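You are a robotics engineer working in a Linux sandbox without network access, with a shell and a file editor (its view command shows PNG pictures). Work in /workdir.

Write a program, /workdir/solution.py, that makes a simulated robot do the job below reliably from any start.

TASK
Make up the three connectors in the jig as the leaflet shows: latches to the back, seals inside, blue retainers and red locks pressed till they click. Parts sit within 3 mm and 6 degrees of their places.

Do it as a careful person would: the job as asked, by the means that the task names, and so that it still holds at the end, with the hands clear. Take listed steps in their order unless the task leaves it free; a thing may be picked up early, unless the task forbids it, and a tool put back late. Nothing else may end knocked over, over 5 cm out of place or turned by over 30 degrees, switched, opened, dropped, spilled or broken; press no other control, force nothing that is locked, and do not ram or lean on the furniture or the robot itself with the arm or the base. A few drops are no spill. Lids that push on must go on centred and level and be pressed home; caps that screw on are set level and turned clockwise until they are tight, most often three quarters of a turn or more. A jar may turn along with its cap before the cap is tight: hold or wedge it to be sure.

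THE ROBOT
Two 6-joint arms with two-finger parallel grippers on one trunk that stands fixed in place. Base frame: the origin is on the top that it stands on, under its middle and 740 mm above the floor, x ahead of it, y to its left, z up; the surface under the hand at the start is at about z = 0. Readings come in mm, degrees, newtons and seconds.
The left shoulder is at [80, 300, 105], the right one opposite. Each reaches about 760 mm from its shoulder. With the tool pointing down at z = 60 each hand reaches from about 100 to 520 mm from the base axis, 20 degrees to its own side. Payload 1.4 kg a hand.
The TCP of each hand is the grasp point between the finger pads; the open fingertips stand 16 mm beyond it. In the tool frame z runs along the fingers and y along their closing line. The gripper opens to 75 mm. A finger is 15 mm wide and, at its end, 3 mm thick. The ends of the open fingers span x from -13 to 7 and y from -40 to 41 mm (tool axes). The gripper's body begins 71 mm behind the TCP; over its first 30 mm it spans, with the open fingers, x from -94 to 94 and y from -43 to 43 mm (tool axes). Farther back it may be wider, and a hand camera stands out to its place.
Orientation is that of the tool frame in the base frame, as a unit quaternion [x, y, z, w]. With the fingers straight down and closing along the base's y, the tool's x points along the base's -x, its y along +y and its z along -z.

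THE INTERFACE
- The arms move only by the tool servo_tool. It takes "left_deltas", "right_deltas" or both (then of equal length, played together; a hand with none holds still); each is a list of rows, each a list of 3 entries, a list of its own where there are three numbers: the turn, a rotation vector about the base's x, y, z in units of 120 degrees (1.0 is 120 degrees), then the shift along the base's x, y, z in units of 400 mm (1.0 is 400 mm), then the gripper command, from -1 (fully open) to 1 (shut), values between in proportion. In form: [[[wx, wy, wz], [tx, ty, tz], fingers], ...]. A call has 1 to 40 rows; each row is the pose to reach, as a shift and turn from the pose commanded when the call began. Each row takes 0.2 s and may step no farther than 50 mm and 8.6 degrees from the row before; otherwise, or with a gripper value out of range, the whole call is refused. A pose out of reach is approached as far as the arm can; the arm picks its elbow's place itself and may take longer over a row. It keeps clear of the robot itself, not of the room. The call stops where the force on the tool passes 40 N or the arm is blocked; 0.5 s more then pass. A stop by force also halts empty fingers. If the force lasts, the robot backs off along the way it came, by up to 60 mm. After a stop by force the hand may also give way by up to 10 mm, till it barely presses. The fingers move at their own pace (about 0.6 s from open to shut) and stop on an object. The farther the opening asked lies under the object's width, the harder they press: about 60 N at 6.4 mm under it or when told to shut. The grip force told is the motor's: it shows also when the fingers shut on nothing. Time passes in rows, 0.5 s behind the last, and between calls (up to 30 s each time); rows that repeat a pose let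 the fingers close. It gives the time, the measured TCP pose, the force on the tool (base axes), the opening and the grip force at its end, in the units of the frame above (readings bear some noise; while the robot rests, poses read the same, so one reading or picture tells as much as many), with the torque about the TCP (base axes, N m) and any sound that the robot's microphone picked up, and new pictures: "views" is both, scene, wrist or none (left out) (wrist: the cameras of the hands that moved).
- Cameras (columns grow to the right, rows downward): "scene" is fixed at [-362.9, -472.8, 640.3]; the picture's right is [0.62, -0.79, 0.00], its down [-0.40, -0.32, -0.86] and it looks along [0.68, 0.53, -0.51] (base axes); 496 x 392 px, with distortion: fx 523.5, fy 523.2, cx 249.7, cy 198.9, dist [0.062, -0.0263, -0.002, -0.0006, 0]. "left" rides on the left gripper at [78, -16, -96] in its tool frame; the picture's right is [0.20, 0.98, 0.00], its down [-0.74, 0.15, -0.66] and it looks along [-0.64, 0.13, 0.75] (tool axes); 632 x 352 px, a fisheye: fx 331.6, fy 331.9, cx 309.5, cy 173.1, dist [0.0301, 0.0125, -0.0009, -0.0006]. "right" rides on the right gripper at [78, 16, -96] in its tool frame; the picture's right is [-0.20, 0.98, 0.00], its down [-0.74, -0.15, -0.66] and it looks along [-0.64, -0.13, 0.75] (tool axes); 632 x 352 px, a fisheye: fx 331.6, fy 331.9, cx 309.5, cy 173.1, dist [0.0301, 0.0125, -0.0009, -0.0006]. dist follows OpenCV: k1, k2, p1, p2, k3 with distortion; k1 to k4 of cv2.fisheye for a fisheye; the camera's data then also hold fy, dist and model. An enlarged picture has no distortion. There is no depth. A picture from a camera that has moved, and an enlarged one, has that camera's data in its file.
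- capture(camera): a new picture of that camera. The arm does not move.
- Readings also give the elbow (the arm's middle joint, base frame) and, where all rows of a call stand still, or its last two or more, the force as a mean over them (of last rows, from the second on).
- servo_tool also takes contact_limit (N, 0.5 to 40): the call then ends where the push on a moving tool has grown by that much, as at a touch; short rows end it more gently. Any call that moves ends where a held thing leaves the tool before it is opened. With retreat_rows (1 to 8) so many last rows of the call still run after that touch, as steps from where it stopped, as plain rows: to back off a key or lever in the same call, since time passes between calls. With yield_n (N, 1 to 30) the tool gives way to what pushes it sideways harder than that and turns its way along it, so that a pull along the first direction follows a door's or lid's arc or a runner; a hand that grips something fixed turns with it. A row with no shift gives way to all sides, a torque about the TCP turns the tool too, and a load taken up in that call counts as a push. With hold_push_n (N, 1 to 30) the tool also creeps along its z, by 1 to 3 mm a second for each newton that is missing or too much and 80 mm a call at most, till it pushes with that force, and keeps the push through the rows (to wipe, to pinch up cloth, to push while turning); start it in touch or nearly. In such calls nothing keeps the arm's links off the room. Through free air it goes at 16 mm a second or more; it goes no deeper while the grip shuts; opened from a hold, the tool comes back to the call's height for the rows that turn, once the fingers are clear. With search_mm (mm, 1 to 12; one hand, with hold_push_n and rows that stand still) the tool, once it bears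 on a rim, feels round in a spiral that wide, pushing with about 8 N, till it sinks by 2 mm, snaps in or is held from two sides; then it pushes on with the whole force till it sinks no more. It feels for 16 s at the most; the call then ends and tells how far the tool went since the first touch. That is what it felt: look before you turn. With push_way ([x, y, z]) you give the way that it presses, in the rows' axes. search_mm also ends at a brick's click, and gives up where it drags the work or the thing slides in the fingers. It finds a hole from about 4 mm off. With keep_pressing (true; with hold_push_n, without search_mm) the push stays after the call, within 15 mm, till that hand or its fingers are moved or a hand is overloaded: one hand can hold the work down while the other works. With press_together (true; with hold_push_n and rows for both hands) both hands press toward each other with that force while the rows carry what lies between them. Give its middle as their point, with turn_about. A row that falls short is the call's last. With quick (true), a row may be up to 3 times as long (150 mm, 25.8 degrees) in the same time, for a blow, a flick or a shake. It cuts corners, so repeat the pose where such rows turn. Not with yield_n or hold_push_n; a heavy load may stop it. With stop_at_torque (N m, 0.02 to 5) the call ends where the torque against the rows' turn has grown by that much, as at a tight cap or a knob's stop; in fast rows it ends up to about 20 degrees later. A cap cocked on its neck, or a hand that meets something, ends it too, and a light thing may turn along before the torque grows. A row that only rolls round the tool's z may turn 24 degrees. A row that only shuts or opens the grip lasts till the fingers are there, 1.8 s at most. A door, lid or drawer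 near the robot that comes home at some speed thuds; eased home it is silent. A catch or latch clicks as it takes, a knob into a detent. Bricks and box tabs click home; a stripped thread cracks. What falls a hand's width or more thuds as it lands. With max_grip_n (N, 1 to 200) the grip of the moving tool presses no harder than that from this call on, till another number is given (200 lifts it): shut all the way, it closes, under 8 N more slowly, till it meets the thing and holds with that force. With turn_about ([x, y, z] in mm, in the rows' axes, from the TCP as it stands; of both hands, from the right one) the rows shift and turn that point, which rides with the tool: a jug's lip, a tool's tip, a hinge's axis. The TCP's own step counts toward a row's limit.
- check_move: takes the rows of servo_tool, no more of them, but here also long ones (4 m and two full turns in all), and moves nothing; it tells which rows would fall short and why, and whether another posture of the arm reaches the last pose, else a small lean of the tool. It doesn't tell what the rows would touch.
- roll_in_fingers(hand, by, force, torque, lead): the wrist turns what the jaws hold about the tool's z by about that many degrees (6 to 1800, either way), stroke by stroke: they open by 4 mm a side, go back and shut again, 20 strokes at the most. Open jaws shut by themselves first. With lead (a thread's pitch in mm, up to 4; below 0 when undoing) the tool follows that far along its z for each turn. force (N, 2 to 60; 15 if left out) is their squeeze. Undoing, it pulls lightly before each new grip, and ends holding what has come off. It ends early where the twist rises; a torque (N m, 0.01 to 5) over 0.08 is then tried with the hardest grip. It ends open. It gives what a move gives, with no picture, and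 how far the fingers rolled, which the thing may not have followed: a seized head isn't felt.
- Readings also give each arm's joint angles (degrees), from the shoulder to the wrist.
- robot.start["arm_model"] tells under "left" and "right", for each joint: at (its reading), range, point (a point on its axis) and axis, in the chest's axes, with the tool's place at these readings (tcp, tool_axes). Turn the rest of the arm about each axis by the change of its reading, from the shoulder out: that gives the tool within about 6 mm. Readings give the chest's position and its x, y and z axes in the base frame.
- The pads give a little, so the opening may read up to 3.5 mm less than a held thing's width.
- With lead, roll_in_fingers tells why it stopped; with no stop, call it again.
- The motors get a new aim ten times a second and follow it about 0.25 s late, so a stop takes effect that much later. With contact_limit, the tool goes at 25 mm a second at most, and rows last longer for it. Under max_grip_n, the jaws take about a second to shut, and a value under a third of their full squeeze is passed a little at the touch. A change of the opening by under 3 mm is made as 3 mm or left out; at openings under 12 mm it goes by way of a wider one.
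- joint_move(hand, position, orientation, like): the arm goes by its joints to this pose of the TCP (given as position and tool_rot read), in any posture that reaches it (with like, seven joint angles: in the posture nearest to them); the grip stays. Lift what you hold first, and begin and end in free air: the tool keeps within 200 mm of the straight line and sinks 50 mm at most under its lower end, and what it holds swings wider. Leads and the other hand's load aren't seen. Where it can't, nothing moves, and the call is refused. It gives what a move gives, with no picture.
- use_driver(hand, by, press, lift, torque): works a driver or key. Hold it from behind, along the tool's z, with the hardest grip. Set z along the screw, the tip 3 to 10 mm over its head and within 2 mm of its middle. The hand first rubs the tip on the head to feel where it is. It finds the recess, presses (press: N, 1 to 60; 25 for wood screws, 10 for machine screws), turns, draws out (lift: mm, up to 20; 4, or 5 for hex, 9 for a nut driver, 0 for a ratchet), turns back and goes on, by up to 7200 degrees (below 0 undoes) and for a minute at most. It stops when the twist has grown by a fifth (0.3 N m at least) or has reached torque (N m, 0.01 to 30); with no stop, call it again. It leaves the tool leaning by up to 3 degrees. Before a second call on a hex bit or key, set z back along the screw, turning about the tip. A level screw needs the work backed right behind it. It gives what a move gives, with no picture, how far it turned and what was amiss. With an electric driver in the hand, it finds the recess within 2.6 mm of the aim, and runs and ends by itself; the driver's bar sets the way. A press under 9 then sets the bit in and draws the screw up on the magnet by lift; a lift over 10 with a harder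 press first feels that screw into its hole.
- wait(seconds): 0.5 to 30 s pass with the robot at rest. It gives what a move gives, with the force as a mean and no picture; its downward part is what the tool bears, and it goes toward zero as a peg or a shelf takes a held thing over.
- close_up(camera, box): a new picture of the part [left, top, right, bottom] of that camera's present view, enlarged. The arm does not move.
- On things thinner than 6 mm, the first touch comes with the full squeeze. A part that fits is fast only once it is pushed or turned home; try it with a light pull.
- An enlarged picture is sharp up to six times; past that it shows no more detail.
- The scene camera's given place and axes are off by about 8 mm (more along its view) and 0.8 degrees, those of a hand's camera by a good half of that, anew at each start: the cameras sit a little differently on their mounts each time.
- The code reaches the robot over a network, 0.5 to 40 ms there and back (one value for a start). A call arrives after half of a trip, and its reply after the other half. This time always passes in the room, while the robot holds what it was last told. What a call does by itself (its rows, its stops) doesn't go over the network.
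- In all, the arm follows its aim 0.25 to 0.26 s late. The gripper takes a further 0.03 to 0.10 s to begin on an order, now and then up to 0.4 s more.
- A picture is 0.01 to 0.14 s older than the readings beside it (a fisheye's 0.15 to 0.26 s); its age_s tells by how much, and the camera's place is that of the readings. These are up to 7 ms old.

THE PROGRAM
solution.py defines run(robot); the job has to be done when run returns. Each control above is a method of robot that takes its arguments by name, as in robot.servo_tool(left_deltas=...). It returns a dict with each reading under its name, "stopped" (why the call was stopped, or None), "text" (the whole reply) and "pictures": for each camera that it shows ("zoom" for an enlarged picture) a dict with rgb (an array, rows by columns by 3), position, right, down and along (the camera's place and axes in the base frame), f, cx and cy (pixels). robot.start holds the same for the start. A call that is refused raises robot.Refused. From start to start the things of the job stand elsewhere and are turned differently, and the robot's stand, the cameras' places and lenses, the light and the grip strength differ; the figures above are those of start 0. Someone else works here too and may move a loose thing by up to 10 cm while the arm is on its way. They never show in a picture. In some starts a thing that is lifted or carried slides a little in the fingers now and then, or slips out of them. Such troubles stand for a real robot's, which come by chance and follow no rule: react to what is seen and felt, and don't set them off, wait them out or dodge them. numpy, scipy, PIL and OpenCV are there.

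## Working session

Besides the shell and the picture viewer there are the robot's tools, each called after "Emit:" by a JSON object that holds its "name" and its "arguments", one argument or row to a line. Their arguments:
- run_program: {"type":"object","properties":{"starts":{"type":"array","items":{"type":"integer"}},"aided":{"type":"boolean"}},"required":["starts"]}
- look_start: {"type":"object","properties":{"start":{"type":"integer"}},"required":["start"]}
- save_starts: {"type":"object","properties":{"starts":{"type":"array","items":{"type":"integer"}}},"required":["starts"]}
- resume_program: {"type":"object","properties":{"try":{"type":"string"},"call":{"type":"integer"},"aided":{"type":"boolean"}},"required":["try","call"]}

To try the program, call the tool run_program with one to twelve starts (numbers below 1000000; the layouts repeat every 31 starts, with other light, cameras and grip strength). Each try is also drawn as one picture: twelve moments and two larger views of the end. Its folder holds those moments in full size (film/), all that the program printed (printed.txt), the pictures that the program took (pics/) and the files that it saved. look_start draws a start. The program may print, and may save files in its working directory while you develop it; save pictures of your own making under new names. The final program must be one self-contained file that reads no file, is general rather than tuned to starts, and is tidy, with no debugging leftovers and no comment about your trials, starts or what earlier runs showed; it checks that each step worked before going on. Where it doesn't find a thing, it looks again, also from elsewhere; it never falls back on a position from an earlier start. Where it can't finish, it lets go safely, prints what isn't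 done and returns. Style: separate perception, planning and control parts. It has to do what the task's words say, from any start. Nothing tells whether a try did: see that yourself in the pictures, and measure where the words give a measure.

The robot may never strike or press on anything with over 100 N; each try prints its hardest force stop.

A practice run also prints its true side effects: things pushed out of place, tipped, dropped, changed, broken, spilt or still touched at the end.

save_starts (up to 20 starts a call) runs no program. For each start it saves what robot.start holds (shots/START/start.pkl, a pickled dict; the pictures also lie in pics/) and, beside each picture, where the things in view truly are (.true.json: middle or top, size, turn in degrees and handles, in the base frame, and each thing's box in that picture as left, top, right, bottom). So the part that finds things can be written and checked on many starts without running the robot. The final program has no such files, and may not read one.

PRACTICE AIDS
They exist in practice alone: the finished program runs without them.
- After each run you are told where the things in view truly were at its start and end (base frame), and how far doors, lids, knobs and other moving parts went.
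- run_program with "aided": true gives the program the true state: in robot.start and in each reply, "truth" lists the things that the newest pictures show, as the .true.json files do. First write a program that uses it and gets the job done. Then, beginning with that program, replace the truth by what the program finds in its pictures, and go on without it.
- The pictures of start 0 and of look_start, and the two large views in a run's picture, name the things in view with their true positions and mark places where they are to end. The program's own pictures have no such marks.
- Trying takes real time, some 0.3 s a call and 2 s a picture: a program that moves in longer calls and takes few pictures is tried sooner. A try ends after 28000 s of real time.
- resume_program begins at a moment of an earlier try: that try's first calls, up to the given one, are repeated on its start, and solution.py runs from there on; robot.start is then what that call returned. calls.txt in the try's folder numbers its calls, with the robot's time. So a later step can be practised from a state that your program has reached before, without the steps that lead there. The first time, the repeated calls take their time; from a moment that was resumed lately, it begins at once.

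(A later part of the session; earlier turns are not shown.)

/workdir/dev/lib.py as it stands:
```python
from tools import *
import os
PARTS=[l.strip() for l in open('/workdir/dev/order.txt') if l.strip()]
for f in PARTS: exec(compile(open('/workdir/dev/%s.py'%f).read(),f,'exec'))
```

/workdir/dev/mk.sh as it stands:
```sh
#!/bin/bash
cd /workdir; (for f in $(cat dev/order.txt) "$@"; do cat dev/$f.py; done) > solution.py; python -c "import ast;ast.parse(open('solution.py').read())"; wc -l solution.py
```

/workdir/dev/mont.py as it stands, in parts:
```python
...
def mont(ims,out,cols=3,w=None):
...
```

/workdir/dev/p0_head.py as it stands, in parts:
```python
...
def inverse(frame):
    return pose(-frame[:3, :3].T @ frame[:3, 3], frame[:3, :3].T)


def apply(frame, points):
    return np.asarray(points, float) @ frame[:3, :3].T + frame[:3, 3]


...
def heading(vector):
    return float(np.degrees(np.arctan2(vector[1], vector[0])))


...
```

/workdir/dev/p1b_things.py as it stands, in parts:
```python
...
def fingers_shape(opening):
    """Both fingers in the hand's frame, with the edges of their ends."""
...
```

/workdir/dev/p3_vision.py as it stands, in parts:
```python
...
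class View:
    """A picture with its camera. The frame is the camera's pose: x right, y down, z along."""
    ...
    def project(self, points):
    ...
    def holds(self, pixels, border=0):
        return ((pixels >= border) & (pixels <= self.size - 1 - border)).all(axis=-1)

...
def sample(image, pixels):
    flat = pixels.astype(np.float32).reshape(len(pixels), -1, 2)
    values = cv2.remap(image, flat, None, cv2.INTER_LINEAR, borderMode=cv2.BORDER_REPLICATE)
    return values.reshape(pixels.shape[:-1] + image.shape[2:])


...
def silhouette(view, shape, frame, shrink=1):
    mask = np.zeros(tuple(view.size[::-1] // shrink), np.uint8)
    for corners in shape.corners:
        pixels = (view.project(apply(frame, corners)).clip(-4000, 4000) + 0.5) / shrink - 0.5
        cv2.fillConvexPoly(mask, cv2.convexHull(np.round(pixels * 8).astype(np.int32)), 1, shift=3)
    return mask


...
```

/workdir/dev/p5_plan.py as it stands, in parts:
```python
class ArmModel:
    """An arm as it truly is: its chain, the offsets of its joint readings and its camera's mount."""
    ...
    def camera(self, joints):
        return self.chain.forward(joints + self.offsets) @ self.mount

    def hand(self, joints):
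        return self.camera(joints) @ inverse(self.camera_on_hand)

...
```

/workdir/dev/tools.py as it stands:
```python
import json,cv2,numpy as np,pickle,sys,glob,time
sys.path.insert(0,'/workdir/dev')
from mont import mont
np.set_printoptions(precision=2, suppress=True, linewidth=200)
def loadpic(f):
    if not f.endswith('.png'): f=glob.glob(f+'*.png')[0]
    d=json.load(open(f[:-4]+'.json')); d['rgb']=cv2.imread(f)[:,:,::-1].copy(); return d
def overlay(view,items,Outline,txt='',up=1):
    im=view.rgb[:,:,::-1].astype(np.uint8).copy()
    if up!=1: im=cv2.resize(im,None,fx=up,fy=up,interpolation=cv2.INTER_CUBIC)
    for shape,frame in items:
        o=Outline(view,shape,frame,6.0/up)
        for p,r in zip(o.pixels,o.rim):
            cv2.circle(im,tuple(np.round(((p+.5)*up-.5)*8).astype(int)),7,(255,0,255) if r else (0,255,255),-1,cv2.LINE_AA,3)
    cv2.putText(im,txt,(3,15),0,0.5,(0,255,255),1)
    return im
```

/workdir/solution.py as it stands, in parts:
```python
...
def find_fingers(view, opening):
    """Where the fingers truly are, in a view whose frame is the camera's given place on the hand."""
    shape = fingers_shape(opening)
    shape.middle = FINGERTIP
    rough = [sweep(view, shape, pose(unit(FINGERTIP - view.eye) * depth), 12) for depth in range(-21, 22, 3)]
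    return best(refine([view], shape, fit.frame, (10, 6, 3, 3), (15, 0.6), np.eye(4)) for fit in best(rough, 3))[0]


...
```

Emit:
{"name": "run_program", "arguments": {
  "starts": [0,7],
  "aided": true
}}

```text
start 0: the program ran to its end; ended at 158 s after 117 calls; force stops 0; side effects: none; picture: runs/012_start0/film.png
truly, at the start (base frame, mm): small connector housing middle [207.0, 123.0, 18.0], turned -84.0 degrees; small wire seal middle [302.0, 362.0, 5.0], turned -124.0 degrees; medium connector housing middle [162.0, 229.0, 18.0], turned 140.0 degrees; medium wire seal middle [266.0, -21.0, 5.0], turned -155.0 degrees; large connector housing middle [202.0, 495.0, 18.0], turned 40.0 degrees; large wire seal middle [243.0, 340.0, 5.0], turned 104.0 degrees; small retainer middle [117.0, -21.0, 7.0], turned -87.0 degrees; small latch lock middle [365.0, 207.0, 5.0], turned -3.0 degrees; medium retainer middle [339.0, -54.0, 7.0], turned -47.0 degrees; medium latch lock middle [281.0, -77.0, 5.0], turned -16.0 degrees; large retainer middle [236.0, -153.0, 7.0], turned -16.0 degrees; large latch lock middle [362.0, -151.0, 5.0], turned 119.0 degrees; brake hub middle [308.0, -375.0, 9.0], turned -180.0 degrees; leaflet middle [567.0, 173.0, 133.0], turned -91.0 degrees; yellow wire reel middle [315.0, -458.0, 23.0], turned 180.0 degrees; blue wire reel middle [226.0, -375.0, 23.0], turned -180.0 degrees
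truly, at the end (base frame, mm): small connector housing middle [207.0, 123.0, 18.0], turned -84.0 degrees; small wire seal middle [302.0, 362.0, 5.0], turned -124.0 degrees; medium connector housing middle [162.0, 229.0, 18.0], turned 140.0 degrees; medium wire seal middle [266.0, -21.0, 5.0], turned -155.0 degrees; large connector housing middle [202.0, 495.0, 18.0], turned 40.0 degrees; large wire seal middle [243.0, 340.0, 5.0], turned 104.0 degrees; small retainer middle [117.0, -21.0, 7.0], turned -87.0 degrees; small latch lock middle [365.0, 207.0, 5.0], turned -3.0 degrees; medium retainer middle [339.0, -54.0, 7.0], turned -47.0 degrees; medium latch lock middle [281.0, -77.0, 5.0], turned -16.0 degrees; large retainer middle [236.0, -153.0, 7.0], turned -16.0 degrees; large latch lock middle [362.0, -151.0, 5.0], turned 119.0 degrees; blue wire reel middle [226.0, -375.0, 23.0], turned -180.0 degrees; brake hub middle [308.0, -375.0, 9.0], turned -180.0 degrees; white wire reel middle [226.0, -464.0, 23.0], turned -180.0 degrees; yellow wire reel middle [315.0, -458.0, 23.0], turned 180.0 degrees
0. 0. 0.] 0.0 0.0s
right -50 0.00 0 [0. 0. 0.] 0.0 0.0s
right -80 0.00 0 [0. 0. 0.] 0.0 0.0s
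right -110 0.00 0 [0. 0. 0.] 0.0 0.0s
40 0.2s
[ -2.37 -13.59 120.14  71.52  57.36  61.43] 1.00 0.97 [ 0.25 -0.53 -0.27] 0.04 [262.71 148.92]
[  48.52  -28.41  120.12   72.77   98.13 -103.67] 0.98 0.97 [-0.11  0.23 -0.97] 0.25 [281.54 147.44]
[ 58.39  10.2   93.61  83.8  104.69  57.6 ] 0.97 0.95 [-0.03 -0.35 -0.48] 1.3 [282.45 150.08]
[ 45.89 -37.07 120.86  68.68  96.7   99.97] 0.97 0.96 [ 0.55 -0.56 -0.19] 1.65 [282.51 150.9 ]
[ 29.66 -15.89 106.93  83.43  82.92  -2.73] 0.98 0.96 [-0.64 -0.46 -0.3 ] 0.92 [282.65 151.09]
[  9.29 -25.32 115.29  80.76  72.49 -78.72] 0.97 0.98 [-0.61 -0.1  -0.37] 1.05 [282.66 151.1 ]
[ 52.16   6.37 102.73  79.43  98.35 -88.81] 0.99 0.97 [-0.38  0.21 -0.82] 1.09 [282.76 151.05]
[ 59.45 -19.29 121.98  68.84 105.25 -32.56] 0.98 0.97 [-0.53  0.19 -0.13] 1.25 [282.53 151.14]
[ 38.24  -2.68 108.13  73.38  97.43 108.01] 0.99 0.98 [ 0.36 -0.21 -0.3 ] 1.05 [282.48 151.08]
[ 33.63 -30.16 126.53  62.96  84.39  39.88] 0.96 0.98 [-0.01 -0.5  -0.22] 0.86 [282.41 151.18]
left off [-0.05  0.35 -0.09 -1.54  0.37  5.43] (array([-0.59, -0.97, -0.63]), array([-0.29, -0.17, -0.12])) [1.28 0.77 2.15 1.39 0.9  1.38 1.2  1.24 1.05 0.86] [282.41 151.18] -90.33472229726343
40 1.1s
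[ 63.1   10.37  90.04  53.1   90.3  -43.62] 0.99 0.97 [ 0.72  1.06 -1.35] 0.08 [282.41 151.18]
[ 69.85  37.72  51.59  82.44 101.25  95.35] 0.97 0.97 [-0.52 -0.2  -0.22] 0.21 [282.41 151.18]
[ 53.01  43.32  42.69  82.72  74.98 -37.37] 0.96 0.99 [ 0.31 -0.1  -0.55] 1.92 [282.41 151.18]
[ 77.32  34.03  57.31  73.25 111.55 -93.93] 1.00 0.99 [0.41 0.09 0.25] 0.83 [282.41 151.18]
[53.3  27.98 78.4  58.57 75.47 93.67] 0.99 0.97 [-0.43  0.01 -0.14] 1.59 [282.41 151.18]
[ 72.37  21.72  79.4   58.4  105.98  37.42] 0.95 0.96 [ 0.26 -1.19 -0.93] 1.04 [282.41 151.18]
[56.09 25.84 67.36 67.59 74.12 21.32] 0.98 0.98 [ 0.03 -0.33 -0.78] 1.23 [282.41 151.18]
[ 75.16  17.15  86.56  53.93 107.28 -93.54] 1.00 0.99 [0.46 0.02 0.41] 0.79 [282.41 151.18]
[ 45.61  21.78  83.22  56.04  61.84 -20.85] 0.99 0.98 [ 0.15 -0.59 -0.28] 1.06 [282.41 151.18]
[66.47 34.74 55.03 76.14 97.2   3.66] 0.99 0.98 [ 0.75  0.36 -1.12] 0.79 [282.41 151.18]
right off [-0.56  0.61 -0.1  -0.61  0.09 -3.85] (array([-0.36, -0.36, -0.35]), array([ 0.08, -0.19, -0.07])) [1.35 0.8  2.29 1.23 1.63 1.15 1.18 1.   1.   0.79] [282.41 151.18] -90.33472229726343
outside medium connector housing [162. 229.  18.]

start 7: the program ran to its end; ended at 137 s after 105 calls; force stops 0; side effects: none; picture: runs/012_start7/film.png
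truly, at the start (base frame, mm): small connector housing middle [290.0, 586.0, 18.0], turned 135.0 degrees; small wire seal middle [195.0, 293.0, 5.0], turned -45.0 degrees; medium connector housing middle [221.0, 587.0, 18.0], turned 174.0 degrees; medium wire seal middle [288.0, 669.0, 5.0], turned -28.0 degrees; large connector housing middle [303.0, 513.0, 18.0], turned -156.0 degrees; large wire seal middle [128.0, 580.0, 5.0], turned -7.0 degrees; small retainer middle [255.0, 139.0, 7.0], turned 115.0 degrees; small latch lock middle [308.0, 132.0, 5.0], turned -144.0 degrees; medium latch lock middle [210.0, 342.0, 5.0], turned -157.0 degrees; large retainer middle [307.0, -1.0, 7.0], turned -154.0 degrees; leaflet middle [492.0, 306.0, 133.0], turned -95.0 degrees; brake hub middle [371.0, -312.0, 9.0], turned -180.0 degrees; yellow wire reel middle [315.0, -258.0, 23.0], turned 180.0 degrees; brake hub middle [371.0, -385.0, 9.0], turned -180.0 degrees; brake hub middle [308.0, -175.0, 9.0], turned -180.0 degrees; wire guide middle [368.0, -458.0, 30.0], turned -90.0 degrees
truly, at the end (base frame, mm): small connector housing middle [290.0, 586.0, 18.0], turned 135.0 degrees; small wire seal middle [195.0, 293.0, 5.0], turned -45.0 degrees; medium connector housing middle [221.0, 587.0, 18.0], turned 174.0 degrees; medium wire seal middle [288.0, 669.0, 5.0], turned -28.0 degrees; large connector housing middle [303.0, 513.0, 18.0], turned -156.0 degrees; large wire seal middle [128.0, 580.0, 5.0], turned -7.0 degrees; small retainer middle [255.0, 139.0, 7.0], turned 115.0 degrees; small latch lock middle [308.0, 132.0, 5.0], turned -144.0 degrees; medium retainer middle [130.0, 136.0, 7.0], turned -137.0 degrees; medium latch lock middle [210.0,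 342.0, 5.0], turned -157.0 degrees; large retainer middle [307.0, -1.0, 7.0], turned -154.0 degrees; large latch lock middle [174.0, 210.0, 5.0], turned 141.0 degrees; blue wire reel middle [226.0, -175.0, 23.0], turned -180.0 degrees; white wire reel middle [226.0, -264.0, 23.0], turned -180.0 degrees; brake hub middle [308.0, -175.0, 9.0], turned -180.0 degrees; yellow wire reel middle [315.0, -258.0, 23.0], turned 180.0 degrees
4.0127562497468 0.3s
left -50 0.96 60 [246.44 370.48   6.32] -84.39510440715894 0.6s
left -20 0.96 118 [255.71 358.56   6.22] -84.35387995394616 0.9s
left 10 0.97 115 [269.62 353.69   8.31] -84.15046006453022 0.7s
left 40 0.97 104 [284.92 356.22  11.68] -84.36027265970061 0.4s
left 70 0.96 53 [296.73 366.69  14.27] -83.78774104888242 0.2s
left 100 0.00 0 [0. 0. 0.] 0.0 0.0s
right -20 0.00 0 [0. 0. 0.] 0.0 0.0s
right -50 0.00 0 [0. 0. 0.] 0.0 0.0s
right -80 0.00 0 [0. 0. 0.] 0.0 0.0s
right -110 0.00 0 [0. 0. 0.] 0.0 0.0s
40 0.2s
[  7.9   -4.83 106.9   81.01 102.34   1.34] 0.98 0.98 [-0.3  -0.41 -0.22] 0.02 [268.97 358.15]
[-51.84 -16.05 130.47  63.71  64.32  84.47] 0.99 0.98 [ 0.42 -0.01 -0.25] 0.76 [280.09 363.98]
[ -11.53  -34.96  133.94   63.84   87.2  -101.97] 0.95 0.98 [-0.46  0.39  0.03] 0.92 [280.6  363.51]
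[ -5.72 -19.92 117.74  73.95  99.55 107.36] 1.00 0.98 [ 0.27  0.65 -0.57] 0.7 [280.59 362.85]
[-28.25  -0.96 107.73  75.    78.16  34.71] 0.99 0.99 [ 0.34 -0.39 -0.4 ] 0.77 [279.86 362.4 ]
[-30.57 -19.32 114.99  75.8   80.04 -50.73] 0.98 0.96 [-0.46 -0.37 -0.37] 0.94 [279.7  362.31]
[  9.16 -27.17 121.15  75.34 106.7  -64.69] 0.97 0.98 [-0.34  0.08 -0.73] 0.94 [279.83 362.26]
[-19.09 -30.23 120.19  76.4   89.98   9.55] 0.97 0.97 [ 0.07 -0.49 -0.41] 0.57 [279.87 362.22]
[  6.93   1.3  102.74  83.33 108.5   80.  ] 1.00 0.98 [ 0.28 -0.74  0.07] 2.07 [280.06 362.03]
[-30.8  -12.96 108.47  76.85  81.5  102.  ] 0.99 0.96 [ 1.05 -0.07  0.1 ] 0.68 [280.14 362.08]
left off [ 0.    0.32 -0.26 -1.06  1.47 -4.89] (array([-0.5 , -0.06, -1.  ]), array([-0.06, -0.17,  0.18])) [1.12 1.62 1.61 0.84 0.63 0.86 0.97 0.58 2.19 0.68] [280.14 362.08] -89.39161340965167
6 0.5s
[ 75.06  41.44  50.88  53.69  98.45 -95.11] 0.99 0.99 [ 0.66 -0.    0.32] 0.24 [280.14 362.08]
[67.78 15.77 72.24 57.61 79.99 34.3 ] 0.96 0.96 [-0.25 -0.54 -0.92] 0.99 [280.14 362.08]
[ 65.99  50.68  23.07  77.61  77.8  -27.22] 1.00 0.96 [ 0.75  0.78 -1.44] 2.16 [280.14 362.08]
[ 62.73  18.07  55.65  74.83  86.14 -40.4 ] 0.99 0.98 [ 1.05  0.18 -1.11] 2.14 [280.14 362.08]
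[ 76.58  12.35  71.32  60.88 105.6  -36.44] 0.96 0.96 [ 1.27  0.04 -0.62] 0.61 [280.14 362.08]
[ 70.2   56.86  23.21  67.01  86.11 -35.17] 1.00 0.95 [ 0.72  1.   -1.01] 1.41 [280.14 362.08]
right off [ 1.25  0.72 -0.8  -1.58  2.89 -0.46] (array([-4.21, -1.12,  3.42]), array([0.12, 0.45, 0.18])) [3.15 1.9  1.38 2.47 0.71 1.41] [280.14 362.08] -89.39161340965167
outside small wire seal [195. 293.   5.]
```

```bash
cd /workdir && cat > dev/t2.py <<'E'
from lib import *
ims=[]
for f in sys.argv[1:]:
    rec=pickle.load(open(f+'/rec.pkl','rb'))
    ims+=[p['rgb'][::-1,::-1,::-1] for h,q,p in rec['survey'] if h=='left'][:8]+[p['rgb'][::-1,::-1,::-1] for h,q,p in rec['survey'] if h=='right'][2:3]
mont(ims,'tmp/a.png',3,1900)
E
python dev/t2.py runs/012_start7
```

```text
(no output)
```

View /workdir/tmp/a.png

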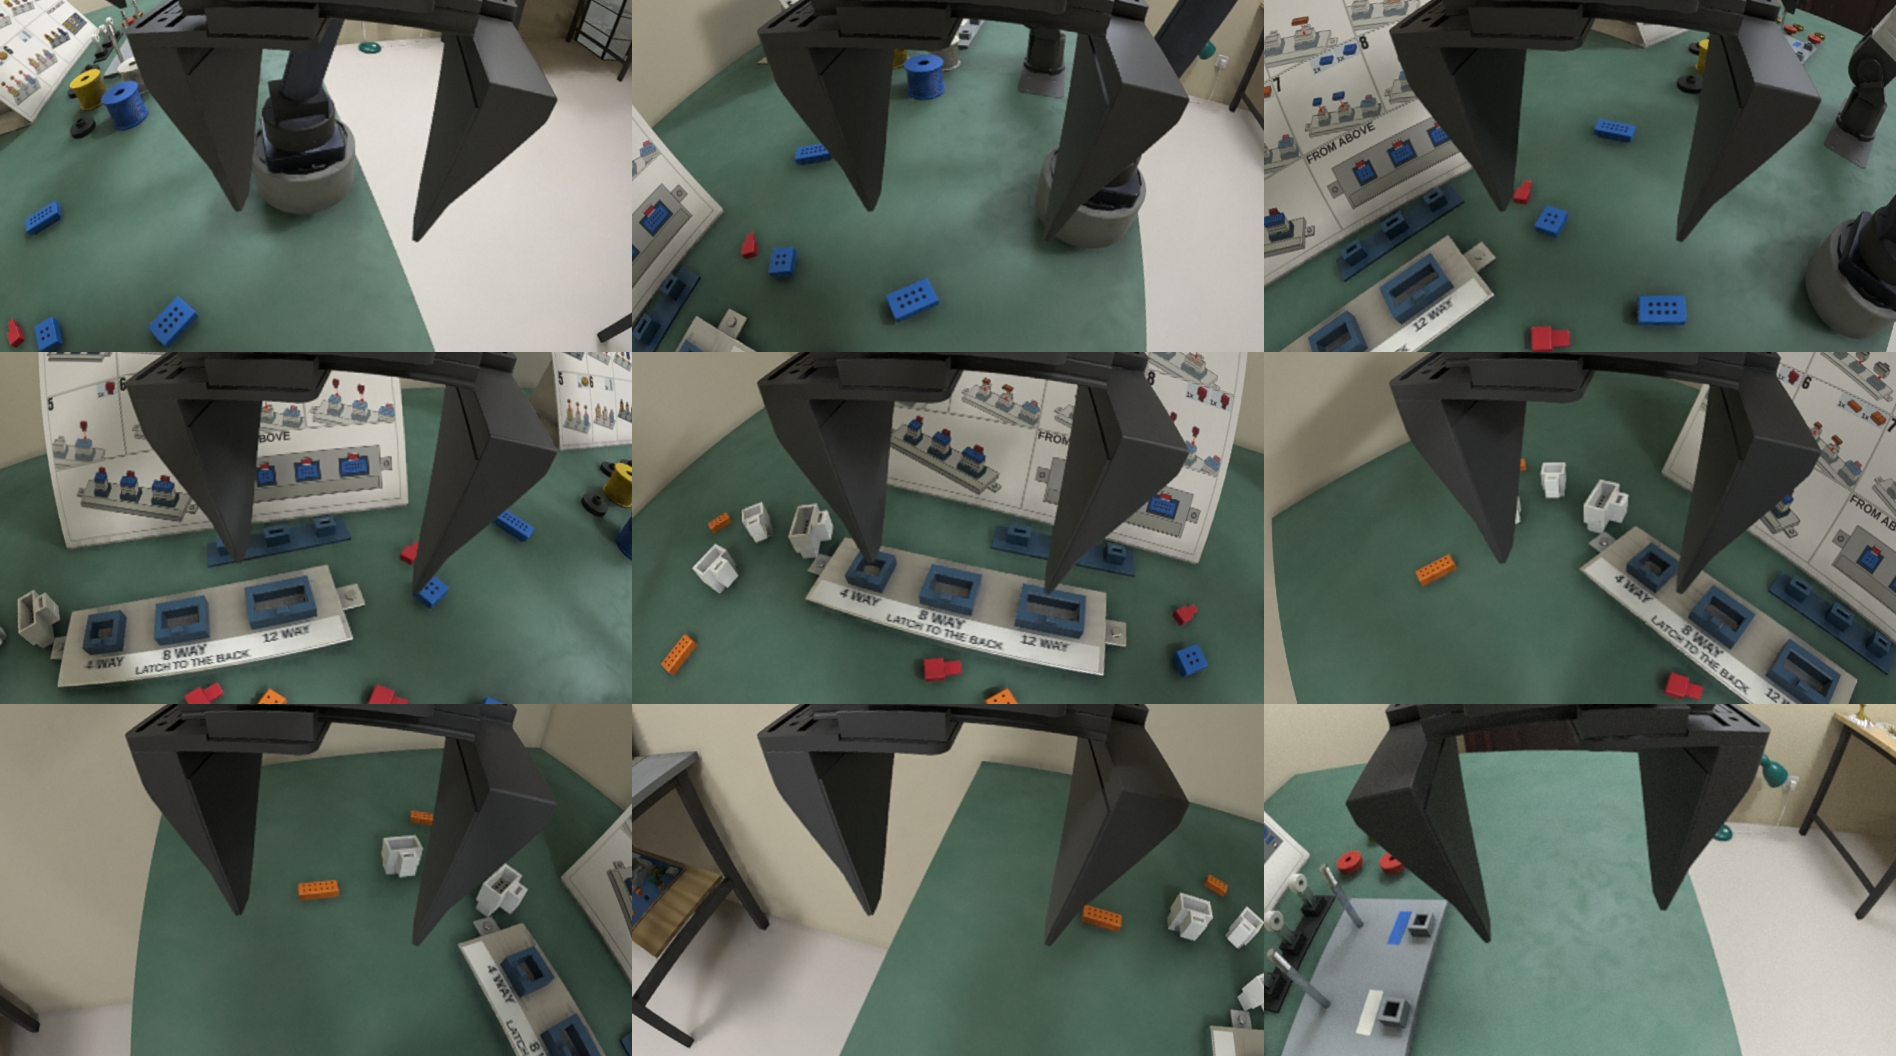

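```bash
cd /workdir && cat > dev/t3.py <<'E'
from lib import *
def models(rec):
    out={}
    for h in ('left','right'):
        m=ArmModel(rec['start'],h); m.offsets,m.mount,m.camera_on_hand=rec[h]; out[h]=m
    return out
def mkview(m,q,p):
    v=View(p,m.camera(q)); v.blockers=[(fingers_shape(75),m.hand(q),.8)]; return v
if __name__=='__main__':
  ims=[]
  for f in sys.argv[1:]:
    rec=pickle.load(open(f+'/rec.pkl','rb')); M=models(rec); J=rec['jig']
    xs,ys=np.meshgrid(np.arange(-300,300,.65),np.arange(260,-80,-.65)); P=apply(J,np.c_[xs.ravel(),ys.ravel(),np.full(xs.size,-10)]); st=[]
    for h,q,p in rec['survey']+[c[:3] for c in rec['cal']]:
        v=mkview(M[h],q,p); u=v.project(P); im=sample(v.rgb,u.reshape(xs.shape+(2,))); m=sample(1-silhouette(v,*v.blockers[0][:2]).astype(np.float32),u.reshape(xs.shape+(2,)))
        im[(m<1)|~v.holds(u).reshape(xs.shape)|(u[:,1]>290).reshape(xs.shape)]=np.nan; st.append(im.astype(np.float16))
    im=np.nan_to_num(np.nanmedian(np.array(st,np.float32),0))[:,:,::-1].astype(np.uint8).copy()
    for x in range(-300,300,20):
        for y in range(-80,260,20): cv2.circle(im,(int((x+300)/.65),int((260-y)/.65)),1,(0,0,255) if x%100==0 and y%100==0 else (0,255,255),-1)
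    ims.append(im); t=rec['truth']['leaflet']; print(apply(inverse(J),t['centre']),t['yaw']-heading(J[:3,0]))
  print(M['right'].chain.axes,M['right'].chain.limits.T)
  mont(ims,'tmp/a.png',2,1900)
E
python dev/t3.py runs/012_start0 runs/012_start7 2>&1 | grep -v Warn
```

```text
[-23.48 284.46 121.  ] -0.6652777027365744
[ 58.33 211.25 121.  ] -5.608386590348331
[[ 0.    0.    1.  ]
 [-0.01  1.    0.  ]
 [-0.01  1.    0.  ]
 [-0.01  1.    0.  ]
 [-1.   -0.01  0.04]
 [-0.04  0.01 -1.  ]] [[-148.  -88.    2.  -88.    2. -118.]
 [ 173.  118.  175.   88.  178.  118.]]
```

View /workdir/tmp/a.png

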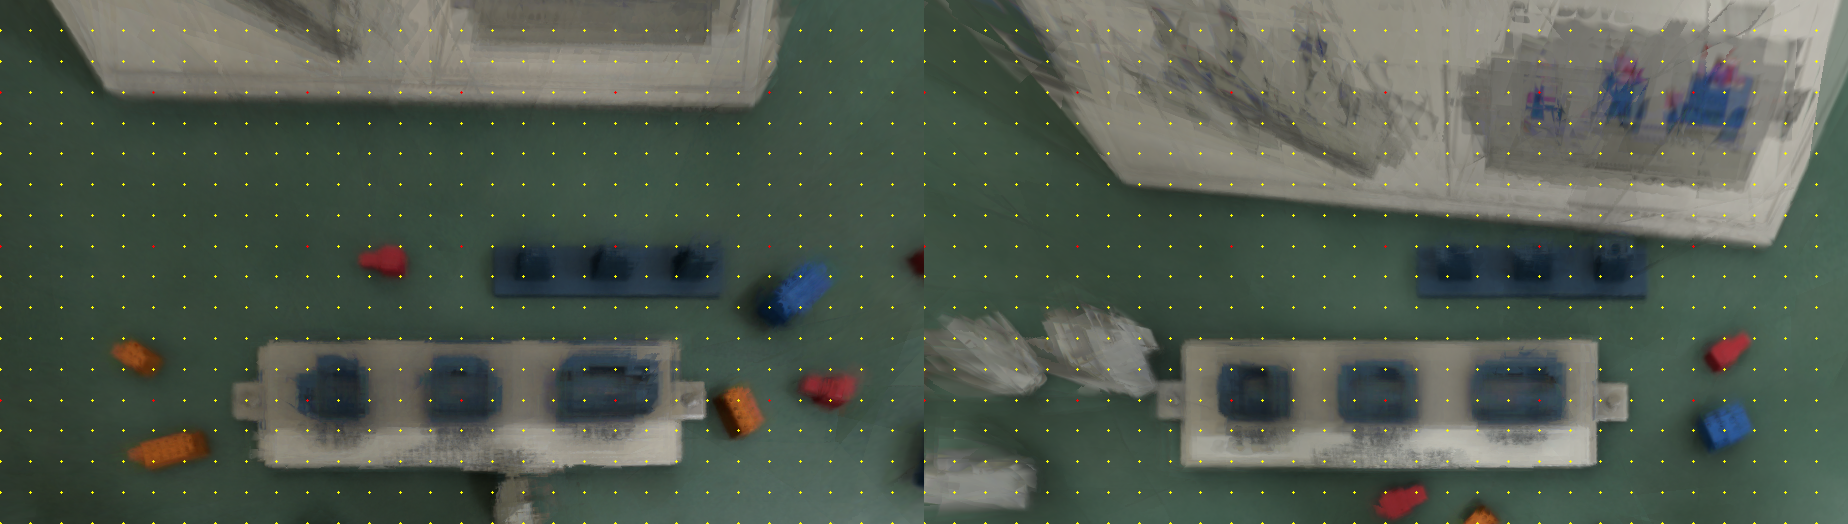

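```bash
cd /workdir
cat > dev/t4.py <<'E'
from lib import *
for s in range(20):
    st=pickle.load(open('shots/%d/start.pkl'%s,'rb')); o=''
    for h in ('left','right'):
        m=ArmModel(st,h); v=View(st['pictures'][h],m.given_mount); f=find_fingers(v,75)
        k=cv2.erode(silhouette(v,f.shape,f.frame),np.ones((9,9)))>0; k[260:]=0
        L=np.log(v.smooth+6); w=L[...,0]-L[...,1]; c=L[...,2]-L[...,1]
        fw,fc=np.median(w[k]),np.median(c[k]); g=(w<fw-.12)&(c<fc+.05)&~k; b=(~g)&~k&(v.smooth.min(2)>100)
        o+=' | f %.2f %.2f L%3d  t %.2f %.2f L%3d  w %.2f %.2f'%(fw,fc,np.median(v.smooth[k][:,1]),np.median(w[g])-fw,np.median(c[g])-fc,np.median(v.smooth[g][:,1]),np.median(w[b])-fw,np.median(c[b])-fc)
    print(s,o)
E
python dev/t4.py 2>&1 | grep -v Warn
```

```text
0  | f 0.02 -0.08 L 45  t -0.25 -0.11 L 74  w 0.02 -0.02 | f -0.04 -0.05 L 36  t -0.22 -0.08 L 87  w 0.05 0.01
1  | f -0.02 -0.04 L 46  t -0.25 -0.11 L 73  w 0.02 -0.01 | f -0.05 -0.03 L 28  t -0.23 -0.05 L 75  w 0.05 0.03
2  | f -0.03 -0.05 L 40  t -0.25 -0.11 L 67  w 0.02 -0.02 | f 0.04 -0.12 L 33  t -0.23 -0.06 L 80  w 0.04 0.04
3  | f 0.08 -0.09 L 37  t -0.25 -0.10 L 62  w 0.01 0.01 | f -0.03 -0.07 L 37  t -0.22 -0.07 L 90  w 0.05 0.02
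4  | f 0.04 -0.11 L 40  t -0.25 -0.09 L 71  w 0.01 0.02 | f 0.03 -0.13 L 30  t -0.23 -0.06 L 74  w 0.04 0.04
5  | f -0.01 -0.10 L 41  t -0.25 -0.10 L 72  w 0.02 -0.00 | f -0.03 -0.12 L 37  t -0.23 -0.05 L 92  w 0.05 0.05
6  | f -0.07 -0.02 L 30  t -0.24 -0.14 L 63  w 0.05 -0.04 | f 0.10 -0.13 L 35  t -0.26 -0.07 L 80  w 0.04 -0.05
7  | f 0.00 -0.06 L 43  t -0.26 -0.09 L 85  w 0.01 0.00 | f -0.01 -0.06 L 39  t -0.26 -0.08 L 93  w 0.01 0.02
8  | f -0.00 -0.07 L 42  t -0.24 -0.11 L 66  w 0.02 -0.01 | f -0.04 -0.12 L 27  t -0.22 -0.06 L 70  w 0.05 0.04
9  | f 0.02 -0.08 L 44  t -0.25 -0.11 L 79  w 0.02 -0.01 | f 0.03 -0.13 L 36  t -0.24 -0.06 L 85  w 0.03 0.04
10  | f -0.00 -0.04 L 46  t -0.25 -0.10 L 84  w 0.01 -0.01 | f 0.04 -0.13 L 43  t -0.24 -0.06 L107  w 0.02 0.05
11  | f -0.03 -0.03 L 39  t -0.24 -0.10 L 71  w 0.02 0.00 | f -0.03 -0.05 L 34  t -0.23 -0.06 L 89  w 0.04 0.03
12  | f -0.00 -0.06 L 43  t -0.24 -0.10 L 88  w 0.05 -0.10 | f 0.06 -0.14 L 31  t -0.26 -0.05 L 78  w 0.01 0.05
13  | f 0.02 -0.08 L 34  t -0.26 -0.11 L 59  w 0.02 -0.01 | f 0.02 -0.12 L 32  t -0.23 -0.06 L 83  w 0.04 0.04
14  | f -0.01 -0.07 L 38  t -0.25 -0.10 L 70  w 0.02 0.00 | f -0.04 -0.12 L 39  t -0.23 -0.04 L 92  w 0.05 0.05
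15  | f 0.03 -0.10 L 37  t -0.25 -0.11 L 64  w 0.02 0.01 | f -0.01 -0.09 L 29  t -0.22 -0.05 L 80  w 0.05 0.03
16  | f 0.00 -0.11 L 44  t -0.25 -0.08 L 83  w 0.03 0.01 | f -0.01 -0.10 L 27  t -0.25 -0.06 L 77  w 0.01 0.03
17  | f 0.09 -0.13 L 49  t -0.25 -0.11 L 90  w 0.01 -0.00 | f 0.04 -0.12 L 43  t -0.24 -0.06 L105  w 0.02 0.04
18  | f 0.04 -0.07 L 57  t -0.25 -0.10 L 97  w 0.01 -0.01 | f 0.03 -0.10 L 34  t -0.24 -0.05 L 82  w 0.02 0.05
19  | f 0.04 -0.10 L 41  t -0.24 -0.06 L 83  w 0.04 -0.06 | f -0.01 -0.05 L 34  t -0.23 -0.07 L 83  w 0.03 0.03
```

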